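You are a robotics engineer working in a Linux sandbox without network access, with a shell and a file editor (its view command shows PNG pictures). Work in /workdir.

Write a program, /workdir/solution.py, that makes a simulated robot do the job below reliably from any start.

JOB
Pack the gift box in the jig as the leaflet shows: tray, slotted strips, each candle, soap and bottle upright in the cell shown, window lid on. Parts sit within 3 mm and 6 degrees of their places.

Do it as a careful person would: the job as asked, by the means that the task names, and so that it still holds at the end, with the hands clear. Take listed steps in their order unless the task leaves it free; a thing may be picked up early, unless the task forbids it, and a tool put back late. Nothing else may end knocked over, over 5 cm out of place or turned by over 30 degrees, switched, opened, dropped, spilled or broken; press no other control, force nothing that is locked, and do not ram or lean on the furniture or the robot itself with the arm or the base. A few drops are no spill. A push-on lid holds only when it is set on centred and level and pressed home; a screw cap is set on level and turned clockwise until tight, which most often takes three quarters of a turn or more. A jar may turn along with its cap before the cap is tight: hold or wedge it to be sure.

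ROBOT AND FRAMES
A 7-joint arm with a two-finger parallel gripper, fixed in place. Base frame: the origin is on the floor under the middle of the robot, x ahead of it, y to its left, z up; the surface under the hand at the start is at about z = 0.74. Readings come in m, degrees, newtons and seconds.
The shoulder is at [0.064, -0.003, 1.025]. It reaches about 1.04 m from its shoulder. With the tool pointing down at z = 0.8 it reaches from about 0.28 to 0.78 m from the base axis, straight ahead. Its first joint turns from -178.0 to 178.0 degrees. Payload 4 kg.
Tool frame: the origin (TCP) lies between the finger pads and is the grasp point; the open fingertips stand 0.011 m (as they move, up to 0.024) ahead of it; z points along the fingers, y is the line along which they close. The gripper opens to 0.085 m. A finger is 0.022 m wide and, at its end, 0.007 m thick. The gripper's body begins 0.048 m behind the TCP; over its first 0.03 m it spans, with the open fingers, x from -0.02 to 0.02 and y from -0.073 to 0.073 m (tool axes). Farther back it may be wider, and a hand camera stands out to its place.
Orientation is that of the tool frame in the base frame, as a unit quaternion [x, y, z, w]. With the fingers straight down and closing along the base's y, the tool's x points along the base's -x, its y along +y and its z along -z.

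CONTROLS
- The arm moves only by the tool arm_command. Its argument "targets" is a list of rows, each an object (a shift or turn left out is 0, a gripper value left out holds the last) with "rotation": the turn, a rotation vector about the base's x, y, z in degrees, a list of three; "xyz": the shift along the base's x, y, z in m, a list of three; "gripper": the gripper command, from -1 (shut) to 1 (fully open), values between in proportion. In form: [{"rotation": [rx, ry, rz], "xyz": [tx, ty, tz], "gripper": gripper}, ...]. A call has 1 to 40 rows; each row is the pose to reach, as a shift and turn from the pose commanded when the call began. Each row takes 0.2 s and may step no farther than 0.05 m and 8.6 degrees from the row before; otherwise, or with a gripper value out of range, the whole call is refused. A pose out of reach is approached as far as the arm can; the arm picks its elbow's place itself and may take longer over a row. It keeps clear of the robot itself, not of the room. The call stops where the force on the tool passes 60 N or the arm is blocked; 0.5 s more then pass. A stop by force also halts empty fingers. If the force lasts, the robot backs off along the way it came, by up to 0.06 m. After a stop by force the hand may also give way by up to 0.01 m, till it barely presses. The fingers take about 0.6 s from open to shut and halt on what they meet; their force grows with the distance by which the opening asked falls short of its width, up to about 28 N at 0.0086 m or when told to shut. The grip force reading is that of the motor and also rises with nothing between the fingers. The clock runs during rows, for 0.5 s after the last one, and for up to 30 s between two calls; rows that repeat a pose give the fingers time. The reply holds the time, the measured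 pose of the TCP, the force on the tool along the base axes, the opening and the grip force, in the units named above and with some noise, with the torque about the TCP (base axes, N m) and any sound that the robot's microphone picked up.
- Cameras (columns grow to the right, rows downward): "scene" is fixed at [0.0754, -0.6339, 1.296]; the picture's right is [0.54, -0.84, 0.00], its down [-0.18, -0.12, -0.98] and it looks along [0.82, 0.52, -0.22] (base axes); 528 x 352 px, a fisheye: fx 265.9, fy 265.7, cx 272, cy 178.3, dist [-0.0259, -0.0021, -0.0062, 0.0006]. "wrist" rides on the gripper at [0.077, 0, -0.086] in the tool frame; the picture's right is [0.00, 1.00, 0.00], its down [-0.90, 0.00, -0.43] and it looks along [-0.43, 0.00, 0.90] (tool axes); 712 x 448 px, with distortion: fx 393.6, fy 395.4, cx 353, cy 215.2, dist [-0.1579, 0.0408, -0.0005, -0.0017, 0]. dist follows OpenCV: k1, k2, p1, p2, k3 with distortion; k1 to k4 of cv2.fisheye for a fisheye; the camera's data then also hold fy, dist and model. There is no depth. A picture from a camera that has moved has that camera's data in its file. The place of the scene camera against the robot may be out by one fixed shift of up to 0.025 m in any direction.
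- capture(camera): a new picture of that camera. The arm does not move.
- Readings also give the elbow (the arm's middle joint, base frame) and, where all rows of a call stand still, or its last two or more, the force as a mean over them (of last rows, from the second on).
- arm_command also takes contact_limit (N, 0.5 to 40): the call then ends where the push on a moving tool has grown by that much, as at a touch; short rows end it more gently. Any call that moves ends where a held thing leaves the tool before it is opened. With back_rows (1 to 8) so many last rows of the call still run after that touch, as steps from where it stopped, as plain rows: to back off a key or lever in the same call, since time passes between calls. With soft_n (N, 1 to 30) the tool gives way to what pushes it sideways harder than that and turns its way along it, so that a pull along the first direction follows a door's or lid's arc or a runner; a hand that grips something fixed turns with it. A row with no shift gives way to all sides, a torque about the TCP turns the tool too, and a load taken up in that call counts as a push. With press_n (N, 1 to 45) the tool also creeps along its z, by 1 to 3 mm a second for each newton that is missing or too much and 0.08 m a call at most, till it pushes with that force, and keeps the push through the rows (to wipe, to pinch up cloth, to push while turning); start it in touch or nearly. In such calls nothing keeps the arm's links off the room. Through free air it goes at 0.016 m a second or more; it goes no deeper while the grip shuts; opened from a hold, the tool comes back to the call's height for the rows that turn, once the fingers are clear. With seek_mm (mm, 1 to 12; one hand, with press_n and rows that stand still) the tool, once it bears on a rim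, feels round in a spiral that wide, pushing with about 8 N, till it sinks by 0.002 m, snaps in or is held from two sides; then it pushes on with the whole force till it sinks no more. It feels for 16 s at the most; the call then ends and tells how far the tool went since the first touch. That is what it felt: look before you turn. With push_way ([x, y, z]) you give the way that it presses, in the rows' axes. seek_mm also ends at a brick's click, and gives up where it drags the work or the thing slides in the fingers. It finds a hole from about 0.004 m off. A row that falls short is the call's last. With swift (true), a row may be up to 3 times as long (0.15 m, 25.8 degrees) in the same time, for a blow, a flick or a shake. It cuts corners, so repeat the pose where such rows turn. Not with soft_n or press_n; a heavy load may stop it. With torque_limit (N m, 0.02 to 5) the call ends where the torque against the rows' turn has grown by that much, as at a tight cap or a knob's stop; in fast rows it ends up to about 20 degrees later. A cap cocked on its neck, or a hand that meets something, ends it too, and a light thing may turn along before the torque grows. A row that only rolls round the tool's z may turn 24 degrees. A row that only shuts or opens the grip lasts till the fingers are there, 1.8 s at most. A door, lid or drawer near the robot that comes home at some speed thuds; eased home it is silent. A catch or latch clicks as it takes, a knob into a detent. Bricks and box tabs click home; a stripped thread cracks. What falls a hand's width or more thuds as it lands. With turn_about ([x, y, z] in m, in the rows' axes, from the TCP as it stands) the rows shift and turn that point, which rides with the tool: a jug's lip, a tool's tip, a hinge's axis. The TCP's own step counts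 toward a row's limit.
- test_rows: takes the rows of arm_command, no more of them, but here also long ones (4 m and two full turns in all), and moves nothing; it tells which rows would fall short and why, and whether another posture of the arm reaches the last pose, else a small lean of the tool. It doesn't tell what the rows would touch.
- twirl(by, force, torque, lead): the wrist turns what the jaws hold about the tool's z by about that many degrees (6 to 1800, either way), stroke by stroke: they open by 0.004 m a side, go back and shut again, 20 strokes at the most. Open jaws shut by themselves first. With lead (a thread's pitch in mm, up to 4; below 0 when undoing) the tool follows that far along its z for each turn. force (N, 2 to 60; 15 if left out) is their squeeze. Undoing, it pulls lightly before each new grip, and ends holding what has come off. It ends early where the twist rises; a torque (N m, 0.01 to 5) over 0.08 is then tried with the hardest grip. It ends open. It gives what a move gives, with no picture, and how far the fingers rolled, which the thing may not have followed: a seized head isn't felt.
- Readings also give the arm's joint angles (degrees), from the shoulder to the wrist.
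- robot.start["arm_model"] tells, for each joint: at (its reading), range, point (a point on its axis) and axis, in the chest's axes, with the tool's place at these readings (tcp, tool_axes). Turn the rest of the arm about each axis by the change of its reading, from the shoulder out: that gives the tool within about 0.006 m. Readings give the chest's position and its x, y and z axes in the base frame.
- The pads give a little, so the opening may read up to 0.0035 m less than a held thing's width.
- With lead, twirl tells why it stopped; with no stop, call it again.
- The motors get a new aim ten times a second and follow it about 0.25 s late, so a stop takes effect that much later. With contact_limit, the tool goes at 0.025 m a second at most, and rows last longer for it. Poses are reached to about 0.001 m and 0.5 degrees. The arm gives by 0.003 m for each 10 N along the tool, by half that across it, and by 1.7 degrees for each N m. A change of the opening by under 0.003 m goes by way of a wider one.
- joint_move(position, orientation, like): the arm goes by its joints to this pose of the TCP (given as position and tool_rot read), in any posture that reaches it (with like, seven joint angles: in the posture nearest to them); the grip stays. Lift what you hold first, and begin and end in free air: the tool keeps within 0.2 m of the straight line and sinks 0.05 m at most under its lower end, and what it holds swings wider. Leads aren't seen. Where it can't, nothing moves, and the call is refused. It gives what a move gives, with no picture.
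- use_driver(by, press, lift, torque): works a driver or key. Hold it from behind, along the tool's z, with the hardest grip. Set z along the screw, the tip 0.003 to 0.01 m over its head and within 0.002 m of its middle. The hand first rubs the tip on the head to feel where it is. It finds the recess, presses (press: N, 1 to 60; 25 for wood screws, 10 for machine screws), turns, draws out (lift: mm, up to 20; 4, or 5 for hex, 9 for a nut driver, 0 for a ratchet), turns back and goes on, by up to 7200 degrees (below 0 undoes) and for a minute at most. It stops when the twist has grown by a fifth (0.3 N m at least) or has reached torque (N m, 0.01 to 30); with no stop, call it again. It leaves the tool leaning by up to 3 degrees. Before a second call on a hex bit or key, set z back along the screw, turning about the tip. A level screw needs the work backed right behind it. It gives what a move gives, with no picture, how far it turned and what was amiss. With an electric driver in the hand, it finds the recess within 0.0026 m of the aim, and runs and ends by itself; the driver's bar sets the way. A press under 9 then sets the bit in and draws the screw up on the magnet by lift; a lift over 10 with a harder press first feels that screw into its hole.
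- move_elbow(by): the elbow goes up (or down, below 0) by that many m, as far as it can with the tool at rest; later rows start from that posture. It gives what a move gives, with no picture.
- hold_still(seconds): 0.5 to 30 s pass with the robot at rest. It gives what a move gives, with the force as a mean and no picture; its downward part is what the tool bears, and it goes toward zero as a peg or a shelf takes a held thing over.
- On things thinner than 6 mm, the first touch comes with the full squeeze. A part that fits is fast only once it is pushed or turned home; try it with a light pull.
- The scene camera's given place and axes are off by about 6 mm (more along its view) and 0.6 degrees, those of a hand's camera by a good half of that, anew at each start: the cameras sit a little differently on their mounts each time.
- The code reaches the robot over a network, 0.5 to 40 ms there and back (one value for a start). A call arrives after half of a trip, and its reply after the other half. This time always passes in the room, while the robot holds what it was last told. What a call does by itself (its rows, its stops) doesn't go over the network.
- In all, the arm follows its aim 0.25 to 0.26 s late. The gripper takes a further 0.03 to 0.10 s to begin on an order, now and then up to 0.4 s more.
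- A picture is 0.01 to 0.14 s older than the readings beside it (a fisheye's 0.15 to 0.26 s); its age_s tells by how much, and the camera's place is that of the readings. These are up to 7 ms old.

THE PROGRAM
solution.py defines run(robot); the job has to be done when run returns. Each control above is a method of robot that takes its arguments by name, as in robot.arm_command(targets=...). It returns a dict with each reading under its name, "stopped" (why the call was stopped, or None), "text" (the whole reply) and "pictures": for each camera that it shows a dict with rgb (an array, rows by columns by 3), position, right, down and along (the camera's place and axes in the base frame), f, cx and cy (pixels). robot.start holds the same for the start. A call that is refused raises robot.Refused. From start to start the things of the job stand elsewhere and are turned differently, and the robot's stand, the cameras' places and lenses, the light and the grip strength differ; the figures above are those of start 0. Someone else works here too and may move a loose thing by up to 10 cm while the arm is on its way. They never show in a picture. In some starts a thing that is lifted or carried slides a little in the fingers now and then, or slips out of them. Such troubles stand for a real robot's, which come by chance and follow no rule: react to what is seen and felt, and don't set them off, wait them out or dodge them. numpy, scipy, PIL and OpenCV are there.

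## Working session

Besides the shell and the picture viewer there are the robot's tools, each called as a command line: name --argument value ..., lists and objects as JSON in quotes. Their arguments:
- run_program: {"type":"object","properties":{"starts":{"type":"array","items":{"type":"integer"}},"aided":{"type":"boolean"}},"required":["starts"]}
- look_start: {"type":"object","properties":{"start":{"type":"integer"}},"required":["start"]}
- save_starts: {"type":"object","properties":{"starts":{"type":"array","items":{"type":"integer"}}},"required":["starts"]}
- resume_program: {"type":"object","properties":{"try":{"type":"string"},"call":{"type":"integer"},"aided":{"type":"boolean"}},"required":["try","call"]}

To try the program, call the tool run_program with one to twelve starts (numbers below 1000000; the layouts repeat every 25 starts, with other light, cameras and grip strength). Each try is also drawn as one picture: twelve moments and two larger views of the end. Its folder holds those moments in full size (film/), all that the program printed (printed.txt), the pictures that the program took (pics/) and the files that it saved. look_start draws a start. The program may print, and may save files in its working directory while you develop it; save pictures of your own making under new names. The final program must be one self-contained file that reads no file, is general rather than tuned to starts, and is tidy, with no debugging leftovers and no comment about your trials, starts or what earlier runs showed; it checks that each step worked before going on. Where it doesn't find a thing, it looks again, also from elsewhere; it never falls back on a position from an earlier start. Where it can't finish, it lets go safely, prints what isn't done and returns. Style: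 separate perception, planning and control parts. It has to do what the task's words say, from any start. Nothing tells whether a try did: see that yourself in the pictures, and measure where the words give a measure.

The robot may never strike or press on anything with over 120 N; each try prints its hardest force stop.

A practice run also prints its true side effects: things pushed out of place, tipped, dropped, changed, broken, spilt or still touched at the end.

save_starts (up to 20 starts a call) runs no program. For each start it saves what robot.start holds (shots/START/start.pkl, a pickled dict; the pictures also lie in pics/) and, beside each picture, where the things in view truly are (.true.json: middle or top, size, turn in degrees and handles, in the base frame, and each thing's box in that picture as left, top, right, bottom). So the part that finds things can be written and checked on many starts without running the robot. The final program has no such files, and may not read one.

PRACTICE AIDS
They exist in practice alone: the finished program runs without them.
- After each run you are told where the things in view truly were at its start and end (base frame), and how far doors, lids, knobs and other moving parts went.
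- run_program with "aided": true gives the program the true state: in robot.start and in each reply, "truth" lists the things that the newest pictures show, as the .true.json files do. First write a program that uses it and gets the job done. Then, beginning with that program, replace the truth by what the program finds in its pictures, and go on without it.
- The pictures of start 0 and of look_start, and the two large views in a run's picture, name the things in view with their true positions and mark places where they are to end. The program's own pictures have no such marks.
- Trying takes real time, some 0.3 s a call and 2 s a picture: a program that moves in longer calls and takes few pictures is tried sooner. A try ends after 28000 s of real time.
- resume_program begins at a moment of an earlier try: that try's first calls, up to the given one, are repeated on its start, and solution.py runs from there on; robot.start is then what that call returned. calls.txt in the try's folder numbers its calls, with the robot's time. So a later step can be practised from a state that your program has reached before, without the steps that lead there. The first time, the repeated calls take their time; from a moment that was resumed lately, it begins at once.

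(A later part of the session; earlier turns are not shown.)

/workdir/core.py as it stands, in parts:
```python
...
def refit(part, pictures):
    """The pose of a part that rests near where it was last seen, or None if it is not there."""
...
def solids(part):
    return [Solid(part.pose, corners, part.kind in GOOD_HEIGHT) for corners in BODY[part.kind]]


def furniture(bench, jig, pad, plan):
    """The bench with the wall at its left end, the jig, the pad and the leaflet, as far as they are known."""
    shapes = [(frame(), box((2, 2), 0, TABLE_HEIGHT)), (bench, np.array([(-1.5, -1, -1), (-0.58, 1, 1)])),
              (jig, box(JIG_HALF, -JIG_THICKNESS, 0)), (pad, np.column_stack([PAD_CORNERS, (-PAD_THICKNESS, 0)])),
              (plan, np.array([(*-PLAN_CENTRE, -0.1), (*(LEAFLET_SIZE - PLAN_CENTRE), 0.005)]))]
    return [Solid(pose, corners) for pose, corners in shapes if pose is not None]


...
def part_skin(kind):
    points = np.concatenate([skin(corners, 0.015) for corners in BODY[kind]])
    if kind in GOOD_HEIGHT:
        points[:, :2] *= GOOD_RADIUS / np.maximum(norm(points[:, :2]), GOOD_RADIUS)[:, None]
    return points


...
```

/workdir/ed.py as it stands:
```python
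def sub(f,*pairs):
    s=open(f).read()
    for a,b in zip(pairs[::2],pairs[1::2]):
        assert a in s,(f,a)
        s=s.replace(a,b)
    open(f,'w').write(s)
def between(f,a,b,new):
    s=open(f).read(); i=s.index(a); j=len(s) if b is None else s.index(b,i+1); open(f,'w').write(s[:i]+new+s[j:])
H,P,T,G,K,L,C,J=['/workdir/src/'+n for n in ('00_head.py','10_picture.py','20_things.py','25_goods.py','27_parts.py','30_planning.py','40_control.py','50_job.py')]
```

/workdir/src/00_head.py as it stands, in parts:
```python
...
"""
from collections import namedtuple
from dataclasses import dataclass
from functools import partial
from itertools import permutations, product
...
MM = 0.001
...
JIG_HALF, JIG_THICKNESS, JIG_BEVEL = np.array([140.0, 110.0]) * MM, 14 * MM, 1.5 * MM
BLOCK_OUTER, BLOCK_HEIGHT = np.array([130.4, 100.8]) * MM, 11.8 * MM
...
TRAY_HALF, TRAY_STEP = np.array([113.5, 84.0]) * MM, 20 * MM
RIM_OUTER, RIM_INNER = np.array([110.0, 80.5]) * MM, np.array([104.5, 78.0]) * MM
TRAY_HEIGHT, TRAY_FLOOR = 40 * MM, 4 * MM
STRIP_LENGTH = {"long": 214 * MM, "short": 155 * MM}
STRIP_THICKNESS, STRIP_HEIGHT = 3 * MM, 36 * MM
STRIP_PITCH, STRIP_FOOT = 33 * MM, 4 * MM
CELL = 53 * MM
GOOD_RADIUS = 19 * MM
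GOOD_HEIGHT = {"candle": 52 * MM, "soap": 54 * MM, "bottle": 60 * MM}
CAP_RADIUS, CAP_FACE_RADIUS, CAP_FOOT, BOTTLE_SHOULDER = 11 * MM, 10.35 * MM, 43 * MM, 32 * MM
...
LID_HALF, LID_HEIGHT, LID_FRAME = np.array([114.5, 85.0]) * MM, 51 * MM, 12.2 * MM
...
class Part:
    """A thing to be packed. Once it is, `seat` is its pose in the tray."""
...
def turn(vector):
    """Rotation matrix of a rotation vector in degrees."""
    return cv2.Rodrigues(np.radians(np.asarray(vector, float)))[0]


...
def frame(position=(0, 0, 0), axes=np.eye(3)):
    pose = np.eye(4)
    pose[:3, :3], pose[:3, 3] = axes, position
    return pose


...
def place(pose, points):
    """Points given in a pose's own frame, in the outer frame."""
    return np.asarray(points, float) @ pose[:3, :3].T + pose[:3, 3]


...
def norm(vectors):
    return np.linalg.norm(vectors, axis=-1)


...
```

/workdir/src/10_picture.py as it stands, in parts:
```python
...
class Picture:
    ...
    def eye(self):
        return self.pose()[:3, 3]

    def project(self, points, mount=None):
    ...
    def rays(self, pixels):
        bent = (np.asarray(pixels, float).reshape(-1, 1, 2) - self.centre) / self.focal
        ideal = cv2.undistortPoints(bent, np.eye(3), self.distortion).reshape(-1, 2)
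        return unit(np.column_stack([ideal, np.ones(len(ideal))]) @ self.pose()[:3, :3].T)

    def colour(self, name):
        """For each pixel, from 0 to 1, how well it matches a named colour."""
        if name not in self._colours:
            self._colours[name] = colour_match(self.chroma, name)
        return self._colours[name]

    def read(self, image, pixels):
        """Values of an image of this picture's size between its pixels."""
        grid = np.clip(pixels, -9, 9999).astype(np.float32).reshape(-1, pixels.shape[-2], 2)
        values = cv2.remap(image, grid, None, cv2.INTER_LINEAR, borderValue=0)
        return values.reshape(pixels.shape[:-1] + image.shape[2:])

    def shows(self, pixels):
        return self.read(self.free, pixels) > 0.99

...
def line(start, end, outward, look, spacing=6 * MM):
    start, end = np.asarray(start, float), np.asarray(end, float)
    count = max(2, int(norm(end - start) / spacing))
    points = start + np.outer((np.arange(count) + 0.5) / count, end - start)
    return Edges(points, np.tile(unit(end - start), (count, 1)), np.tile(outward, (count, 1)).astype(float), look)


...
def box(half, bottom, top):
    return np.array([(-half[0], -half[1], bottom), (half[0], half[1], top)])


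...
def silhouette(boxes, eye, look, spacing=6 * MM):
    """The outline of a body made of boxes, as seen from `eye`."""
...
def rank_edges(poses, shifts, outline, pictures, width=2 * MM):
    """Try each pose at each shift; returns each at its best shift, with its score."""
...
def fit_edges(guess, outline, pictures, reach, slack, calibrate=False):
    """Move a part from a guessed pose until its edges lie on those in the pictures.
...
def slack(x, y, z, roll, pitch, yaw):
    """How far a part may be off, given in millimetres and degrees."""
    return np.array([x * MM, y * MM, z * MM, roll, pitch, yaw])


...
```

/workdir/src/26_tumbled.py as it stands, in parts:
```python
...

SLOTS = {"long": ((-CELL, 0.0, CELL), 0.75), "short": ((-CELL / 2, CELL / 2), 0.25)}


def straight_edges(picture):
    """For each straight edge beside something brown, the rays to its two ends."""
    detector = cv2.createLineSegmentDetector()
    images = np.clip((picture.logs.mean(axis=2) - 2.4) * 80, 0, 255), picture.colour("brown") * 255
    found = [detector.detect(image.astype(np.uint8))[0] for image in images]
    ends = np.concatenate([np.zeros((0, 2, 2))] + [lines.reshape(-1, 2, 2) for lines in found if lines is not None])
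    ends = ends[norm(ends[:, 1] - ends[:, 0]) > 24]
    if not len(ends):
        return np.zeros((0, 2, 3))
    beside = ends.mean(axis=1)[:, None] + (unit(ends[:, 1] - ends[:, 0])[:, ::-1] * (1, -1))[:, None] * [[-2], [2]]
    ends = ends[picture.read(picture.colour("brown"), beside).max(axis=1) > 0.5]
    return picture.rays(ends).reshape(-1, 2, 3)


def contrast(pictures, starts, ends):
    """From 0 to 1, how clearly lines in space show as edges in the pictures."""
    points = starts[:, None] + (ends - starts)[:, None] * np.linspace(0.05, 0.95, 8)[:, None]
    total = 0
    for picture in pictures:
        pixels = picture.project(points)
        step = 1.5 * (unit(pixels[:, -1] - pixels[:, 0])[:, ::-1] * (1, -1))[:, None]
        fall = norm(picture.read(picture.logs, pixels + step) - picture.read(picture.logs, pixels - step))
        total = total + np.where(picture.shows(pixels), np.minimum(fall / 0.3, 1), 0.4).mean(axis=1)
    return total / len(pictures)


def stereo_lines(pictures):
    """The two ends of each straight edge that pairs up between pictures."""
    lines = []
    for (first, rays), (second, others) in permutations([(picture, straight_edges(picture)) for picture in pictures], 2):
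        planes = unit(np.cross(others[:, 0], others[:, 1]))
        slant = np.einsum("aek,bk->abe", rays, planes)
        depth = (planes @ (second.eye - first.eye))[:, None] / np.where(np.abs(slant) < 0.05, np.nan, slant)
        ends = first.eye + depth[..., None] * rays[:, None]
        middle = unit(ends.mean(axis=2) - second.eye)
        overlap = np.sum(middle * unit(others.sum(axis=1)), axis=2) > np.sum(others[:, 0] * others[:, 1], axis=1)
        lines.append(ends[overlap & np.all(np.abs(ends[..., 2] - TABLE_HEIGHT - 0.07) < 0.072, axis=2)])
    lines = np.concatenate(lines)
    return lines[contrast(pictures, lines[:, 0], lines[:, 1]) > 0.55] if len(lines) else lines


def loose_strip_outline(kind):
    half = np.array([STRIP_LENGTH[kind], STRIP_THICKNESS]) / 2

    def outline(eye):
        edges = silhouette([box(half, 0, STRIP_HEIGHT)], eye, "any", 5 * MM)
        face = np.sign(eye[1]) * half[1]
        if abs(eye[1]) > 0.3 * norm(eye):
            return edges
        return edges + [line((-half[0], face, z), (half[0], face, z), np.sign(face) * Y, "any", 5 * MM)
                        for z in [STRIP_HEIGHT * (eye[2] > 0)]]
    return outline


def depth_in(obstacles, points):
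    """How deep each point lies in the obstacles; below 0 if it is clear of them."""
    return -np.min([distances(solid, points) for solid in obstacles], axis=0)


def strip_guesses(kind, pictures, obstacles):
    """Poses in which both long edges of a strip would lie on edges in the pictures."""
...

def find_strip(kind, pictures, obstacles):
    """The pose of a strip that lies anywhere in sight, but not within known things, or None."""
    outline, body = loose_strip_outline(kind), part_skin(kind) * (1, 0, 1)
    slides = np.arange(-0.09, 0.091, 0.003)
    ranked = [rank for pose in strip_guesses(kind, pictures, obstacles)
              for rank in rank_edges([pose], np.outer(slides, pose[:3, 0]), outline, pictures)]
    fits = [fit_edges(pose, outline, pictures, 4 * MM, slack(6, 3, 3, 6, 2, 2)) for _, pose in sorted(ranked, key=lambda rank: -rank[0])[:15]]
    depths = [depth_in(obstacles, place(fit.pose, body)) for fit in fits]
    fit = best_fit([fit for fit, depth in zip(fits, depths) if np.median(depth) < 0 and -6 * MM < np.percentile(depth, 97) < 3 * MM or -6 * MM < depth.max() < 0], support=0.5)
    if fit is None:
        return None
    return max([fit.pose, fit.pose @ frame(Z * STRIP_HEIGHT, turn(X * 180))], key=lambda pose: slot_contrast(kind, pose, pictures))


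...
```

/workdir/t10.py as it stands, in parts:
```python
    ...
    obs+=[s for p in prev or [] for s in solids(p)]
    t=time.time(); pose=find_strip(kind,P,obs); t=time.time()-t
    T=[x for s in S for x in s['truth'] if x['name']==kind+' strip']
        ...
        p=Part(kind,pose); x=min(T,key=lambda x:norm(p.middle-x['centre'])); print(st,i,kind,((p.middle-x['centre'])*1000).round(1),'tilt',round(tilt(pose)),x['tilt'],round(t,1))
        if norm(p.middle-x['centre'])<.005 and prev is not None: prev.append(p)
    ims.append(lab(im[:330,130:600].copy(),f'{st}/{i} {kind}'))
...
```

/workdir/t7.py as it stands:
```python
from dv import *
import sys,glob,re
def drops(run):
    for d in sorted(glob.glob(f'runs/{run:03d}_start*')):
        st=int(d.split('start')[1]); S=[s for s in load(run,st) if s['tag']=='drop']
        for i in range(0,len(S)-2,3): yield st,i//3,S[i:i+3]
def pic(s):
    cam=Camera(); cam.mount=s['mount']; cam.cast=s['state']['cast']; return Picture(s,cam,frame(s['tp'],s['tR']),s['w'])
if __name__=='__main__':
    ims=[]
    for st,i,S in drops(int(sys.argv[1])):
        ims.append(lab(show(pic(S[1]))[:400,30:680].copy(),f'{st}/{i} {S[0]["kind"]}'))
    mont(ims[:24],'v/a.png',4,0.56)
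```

View /workdir/v/a.png

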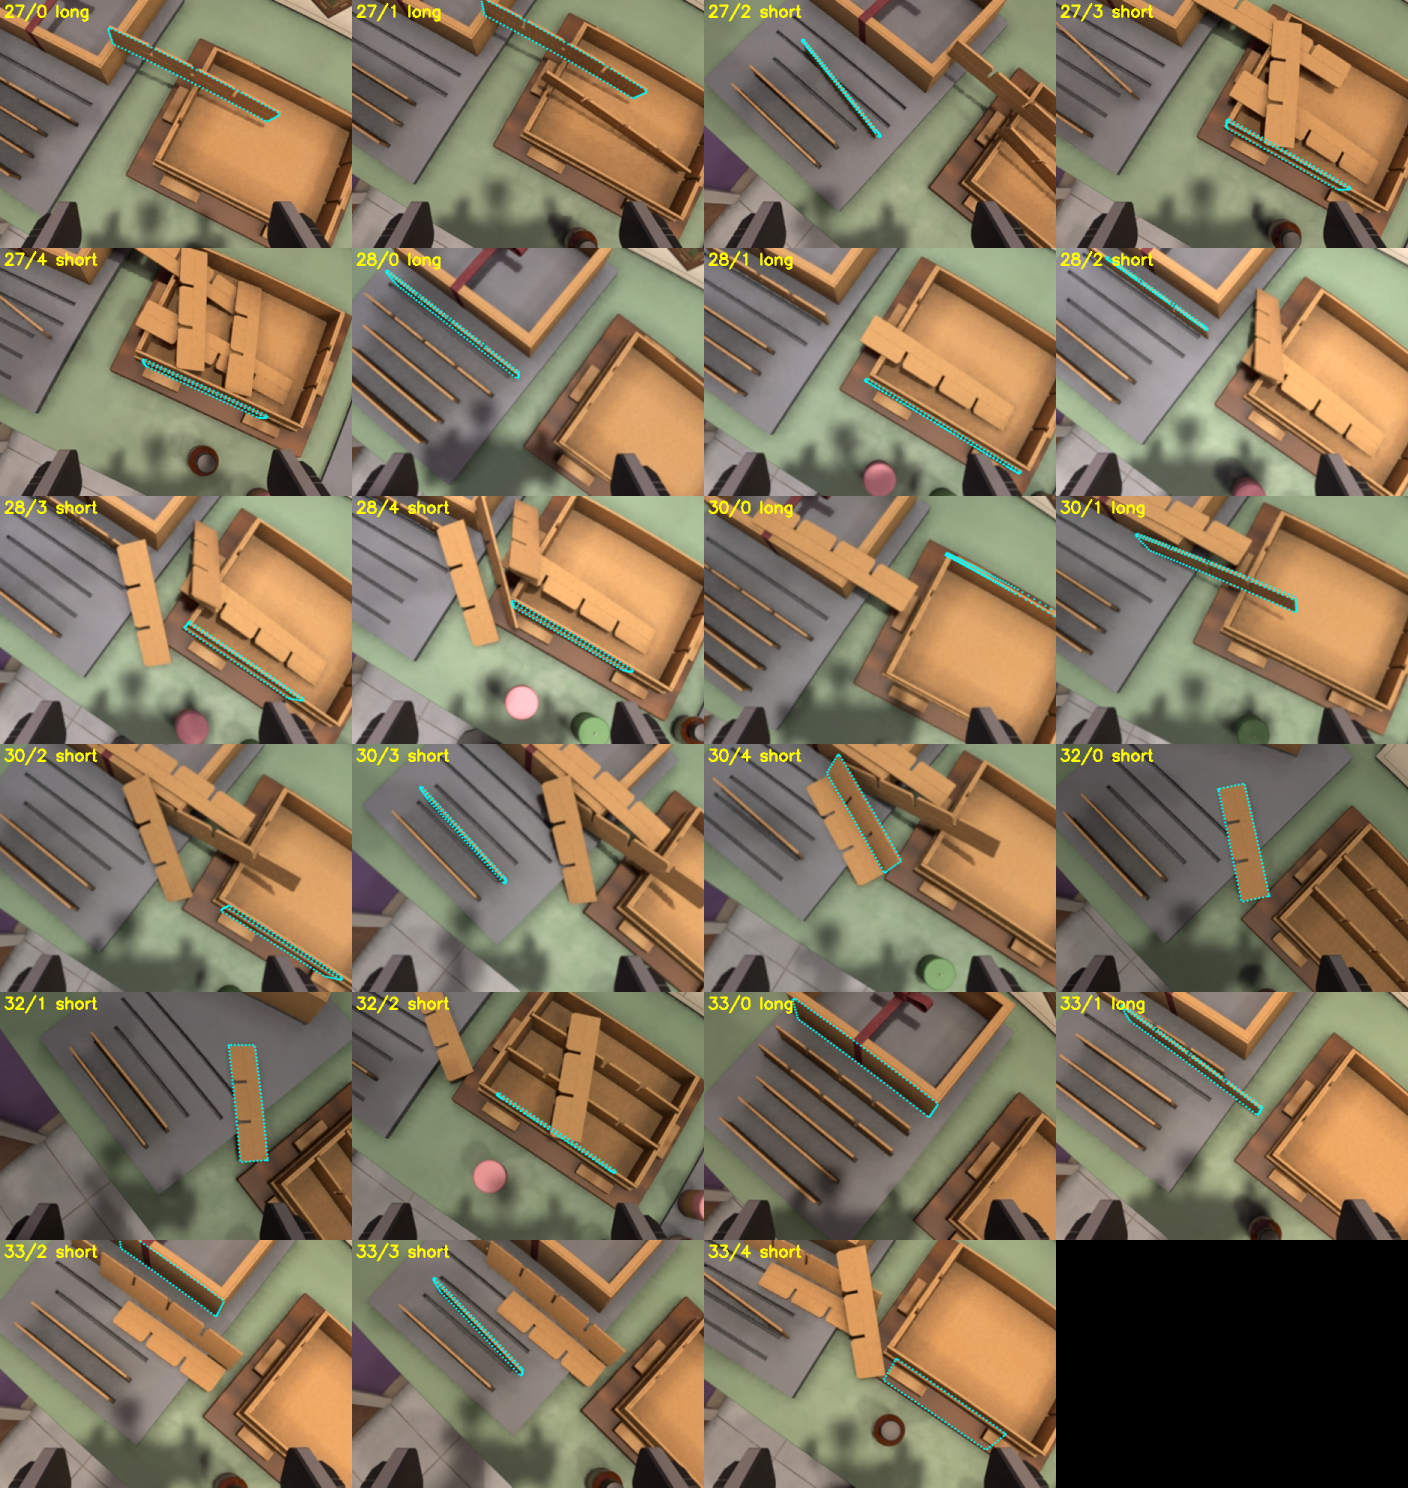

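```bash
cd /workdir && python3 - <<'E'
from ed import *
U='/workdir/src/26_tumbled.py'
sub(H,'from collections import namedtuple\n','from collections import namedtuple\nfrom copy import copy\n')
sub(U,'''def straight_edges(picture):''','''WIRE_FRAME = {
    "tray": [box(TRAY_HALF, 0, TRAY_STEP), box(RIM_OUTER, TRAY_STEP, TRAY_HEIGHT), box(RIM_INNER, TRAY_FLOOR, TRAY_HEIGHT)],
    "lid": [box(LID_HALF, 0, LID_HEIGHT), box(LID_HALF - LID_FRAME, LID_HEIGHT, LID_HEIGHT)],
    "jig": [box(JIG_HALF, -JIG_THICKNESS, 0), box(BLOCK_OUTER, 0, BLOCK_HEIGHT)],
    **{kind: [box((length / 2, STRIP_THICKNESS / 2), 0, STRIP_HEIGHT)] for kind, length in STRIP_LENGTH.items()},
}


def unexplained(picture, known):
    """A picture in which the straight edges of known things are blanked out."""
    blanked = copy(picture)
    blanked.free = picture.free.copy()
    for part in known:
        for corners in WIRE_FRAME.get(part.kind, []):
            for axis, corner in product(range(3), product(*corners.T)):
                points = np.tile(corner, (9, 1))
                points[:, axis] = np.linspace(*corners[:, axis], 9)
                pixels = np.clip(picture.project(place(part.pose, points)), -3000, 3000)
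                cv2.polylines(blanked.free, [np.round(pixels).astype(np.int32)], False, 0, 4)
    return blanked


def straight_edges(picture):''',
'''    ends = ends[picture.read(picture.colour("brown"), beside).max(axis=1) > 0.5]
''','''    shown = picture.shows(ends[:, :1] + (ends[:, 1:] - ends[:, :1]) * np.linspace(0, 1, 9)[:, None]).mean(axis=1)
    ends = ends[(picture.read(picture.colour("brown"), beside).max(axis=1) > 0.5) & (shown > 0.3)]
''','np.minimum(fall / 0.3, 1), 0.4)','np.minimum(fall / 0.25, 1), 0.3)','> 0.55] if','> 0.45] if',
'return picture.rays(ends).reshape(-1, 2, 3)','return picture.rays(ends).reshape(-1, 2, 3) if len(ends) else np.zeros((0, 2, 3))')
sub('t10.py','t=time.time(); pose=find_strip(kind,P,obs)','K=[p for p in parts if not p.lost]+[Part("jig",S[0]["state"]["jig"])]+(prev or []); t=time.time(); pose=find_strip(kind,[unexplained(p,K) for p in P],obs)')
E
python3 t10.py 24
```

```text
27 0 long [ 2.1  0.4 -5.6] tilt 7 5 1.0
27 1 long [ 0.9 -0.7 -0.4] tilt 12 12 1.2
27 2 short [ 3.5 -1.2  0.3] tilt 10 0 1.2
27 3 short [-48.2 -58.3 -19.9] tilt 16 95 0.9
27 4 short [-10.9  32.4  10.6] tilt 70 104 1.0
28 0 long [-0.8  1.1  1.2] tilt 0 0 1.3
28 1 long [-0.7  2.3 -4.1] tilt 88 90 0.9
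28 2 short [-18.7  -0.6  -0.8] tilt 142 111 0.9
28 3 short [ 0.   0.3 -0.9] tilt 77 78 1.0
28 4 short [-2.3  9.5 11.7] tilt 48 24 0.9
30 0 long [-0.4 -1.1 -1. ] tilt 90 90 0.9
30 1 long [-3.2  1.7 -1.7] tilt 17 17 1.2
30 2 short [-1.3 -1.  -0.4] tilt 61 61 1.0
30 3 short [-1.5 -0.5 -1.2] tilt 0 0 1.0
30 4 short [-0.7 -0.5 -1.2] tilt 97 90 1.0
32 0 short [-0.3 -1.  -0.8] tilt 85 90 1.0
32 1 short [-1.3 -0.8 10.7] tilt 169 0 1.0
32 2 short [ 1.6 -2.5  6. ] tilt 5 0 1.0
33 0 long [ 0.1  6.  -3.1] tilt 21 0 1.4
33 1 long [-1.5  1.3 -0. ] tilt 0 0 1.6
33 2 short [-0.6  0.6  1.1] tilt 97 90 1.2
33 3 short [-1.1  1.  -0.1] tilt 0 0 1.4
33 4 short [-0.5  0.5 -0.8] tilt 103 77 1.0
```

View /workdir/v/a.png

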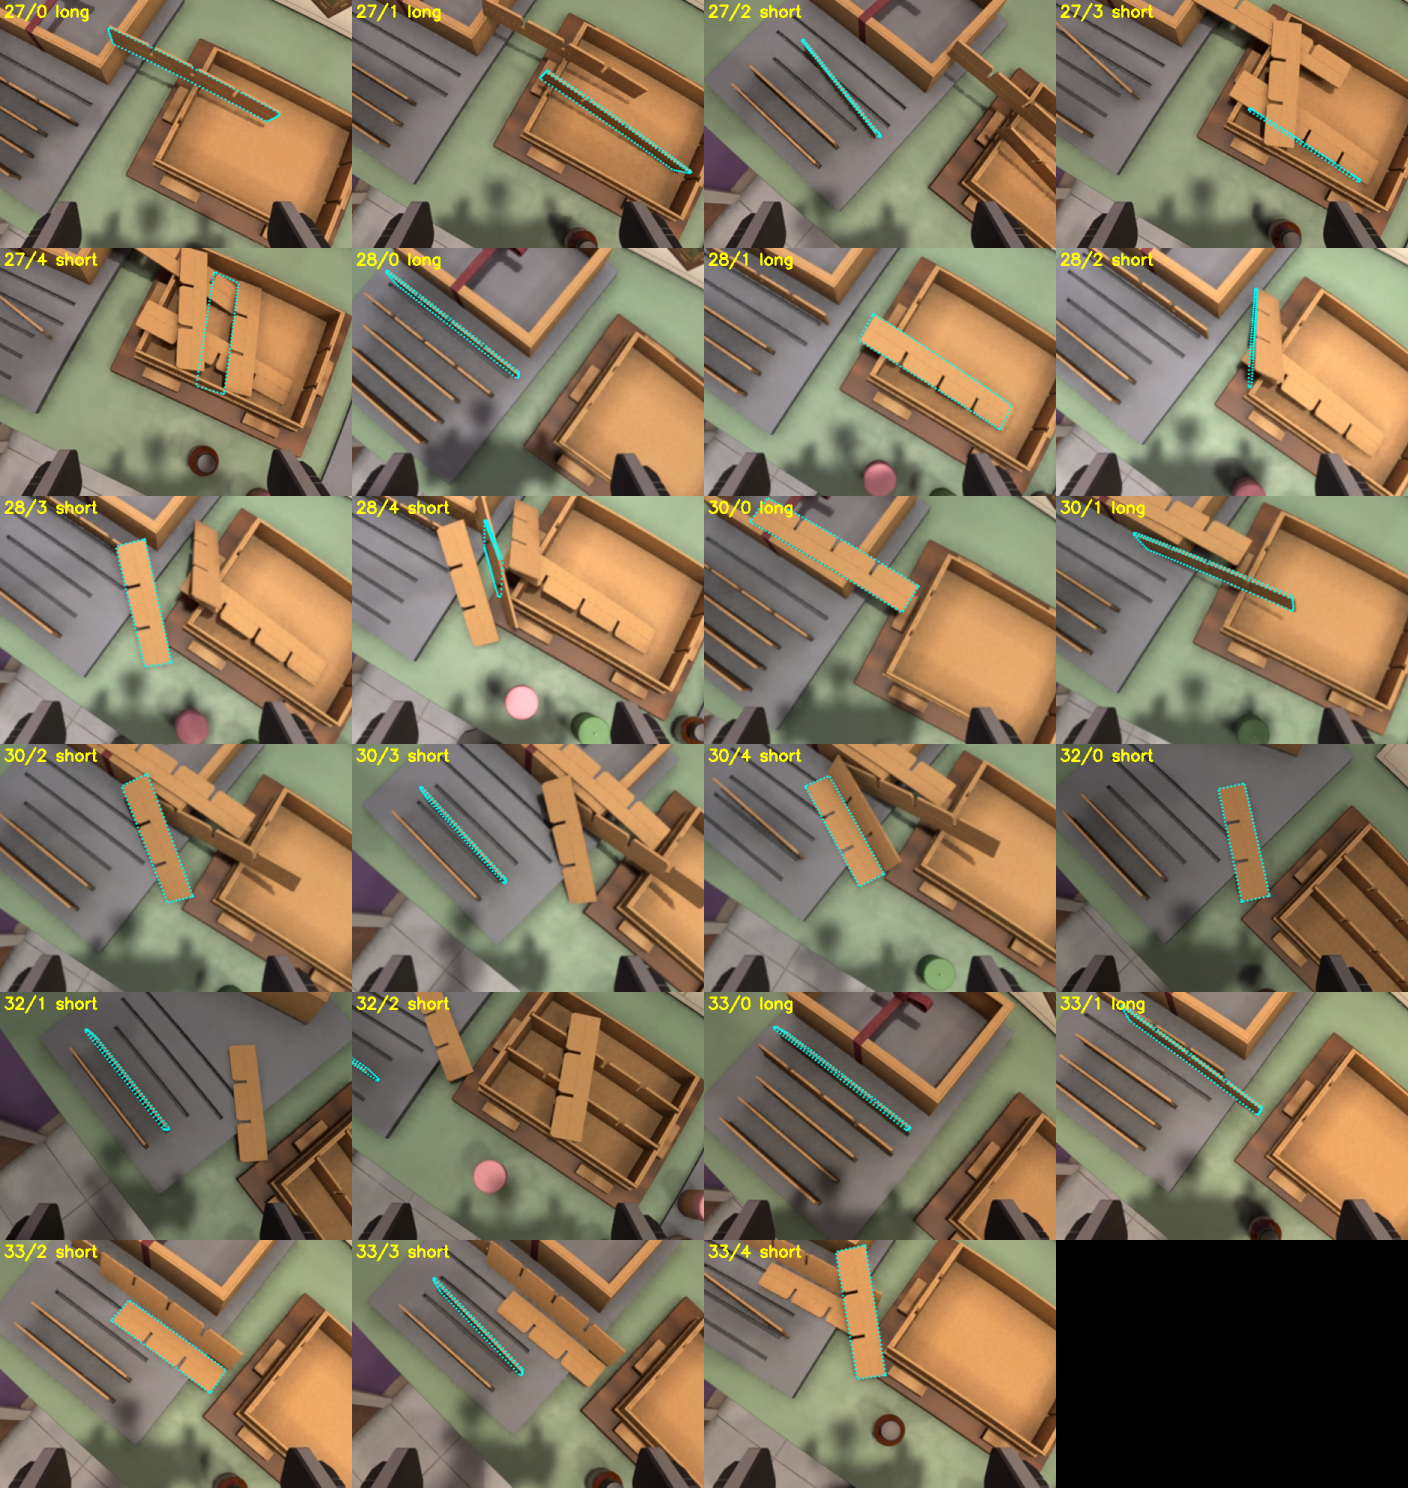

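```bash
cd /workdir && python3 - <<'E'
from ed import *
U='/workdir/src/26_tumbled.py'
sub(U,'''SLOTS = {"long": ((-CELL, 0.0, CELL), 0.75), "short": ((-CELL / 2, CELL / 2), 0.25)}


''','')
between(U,'def loose_strip_outline','def depth_in','''def loose_strip_outline(kind, slotted=True):
    half = np.array([STRIP_LENGTH[kind], STRIP_THICKNESS]) / 2
    places, low, high = SLOTS[kind]

    def outline(eye):
        edges, face = silhouette([box(half, 0, STRIP_HEIGHT)], eye, "any", 5 * MM), np.sign(eye[1]) * half[1]
        if slotted and abs(eye[1]) > 0.25 * norm(eye):
            for x, side in product(places, (-1, 1)):
                edge = x + side * SLOT_WIDTH / 2
                edges.append(line((edge, face, low), (edge, face, high), -side * X, "bright", 3 * MM))
        return edges
    return outline


''')
between(U,'def find_strip',None,'''def merit(fit):
    return fit.count * (2 - 1 / max(fit.support, 0.1))


def find_strip(kind, pictures, obstacles):
    """The pose of a strip that lies anywhere in sight, but not within known things, or None."""
    outline, body = loose_strip_outline(kind), part_skin(kind) * (1, 0, 1)
    slides = np.arange(-0.09, 0.091, 0.0025)
    guesses = [pose @ flip for pose in strip_guesses(kind, pictures, obstacles) for flip in (frame(), frame(Z * STRIP_HEIGHT, turn(X * 180)))]
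    ranked = [rank for pose in guesses for rank in rank_edges([pose], np.outer(slides, pose[:3, 0]), outline, pictures, 1.5 * MM)]
    fits = []
    for _, pose in sorted(ranked, key=lambda rank: -rank[0])[:30]:
        fit = fit_edges(pose, outline, pictures, 3 * MM, slack(6, 3, 3, 6, 2, 2))
        depth = depth_in(obstacles, place(fit.pose, body))
        if fit.support > 0.55 and fit.count > 40 and np.median(depth) < 0 and depth.max() > -6 * MM:
            fits.append(fit)
    return max(fits, key=lambda fit: merit(fit) * (1 + 0.05 * fit.pose[2, 2])).pose if fits else None


''')
sub(H,'STRIP_PITCH, STRIP_FOOT = 33 * MM, 4 * MM\nCELL = 53 * MM\n','''STRIP_PITCH, STRIP_FOOT = 33 * MM, 4 * MM
CELL, SLOT_WIDTH = 53 * MM, 4 * MM
SLOTS = {"long": ((-CELL, 0, CELL), 19 * MM, 35 * MM), "short": ((-CELL / 2, CELL / 2), 1 * MM, 17 * MM)}
''')
sub('t10.py','''    obs+=[s''','''    for p in parts:
        if p.kind in STRIP_LENGTH and not p.lost and p.seat is None:
            r=refit(p,P)
            if r is not None: p.pose=r
    obs=furniture(*[S[0]['state'][k] for k in('bench','jig','pad','plan')])+[s for p in parts if not p.lost for s in solids(p)]
    obs+=[s''','<.005 and','<.007 and')
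E
python3 t10.py 24
```

```text
27 0 long [ 1.  -0.2 -0.1] tilt 5 5 1.5
27 1 long [ 1.3 -2.5 -5.6] tilt 15 12 1.4
27 2 short [ 3.5 -1.3  0.4] tilt 10 0 1.4
27 3 short [ 1.2 -0.7  0.1] tilt 99 95 1.3
27 4 short [ 1.  -0.  -1.5] tilt 100 104 1.3
28 0 long [-0.8  1.3  1.4] tilt 0 0 1.5
28 1 long [ 1.3  0.2 -3.5] tilt 86 90 1.4
28 2 short [281.5  44.5  13.7] tilt 45 111 1.3
28 3 short [ 0.   0.4 -1. ] tilt 77 78 1.4
28 4 short [-0.  -1.3  1.8] tilt 113 111 1.3
30 0 long [-0.4 -0.9 -1.4] tilt 92 90 1.4
30 1 long [-1.8  0.2 -0.5] tilt 163 17 1.5
30 2 short [-1.3 -1.  -0.4] tilt 61 61 1.4
30 3 short [-3.5 -0.4 -4.3] tilt 3 0 1.4
30 4 short [-0.7 -0.8 -1.1] tilt 95 90 1.5
32 0 short [-0.3 -1.  -0.9] tilt 85 90 1.5
32 1 short [-0.9 -0.7 -0.2] tilt 1 0 1.4
32 2 short [-0.4 -0.9  1.6] tilt 86 90 1.4
33 0 long [0.  0.1 2.2] tilt 2 0 1.6
33 1 long [352.7 -31.3  50.1] tilt 46 0 1.4
33 2 short [-0.4  0.4  1. ] tilt 96 90 1.8
33 3 short [-1.1  0.9 -0.3] tilt 0 0 1.8
33 4 short [-0.6  0.4 -0.6] tilt 75 77 1.5
```

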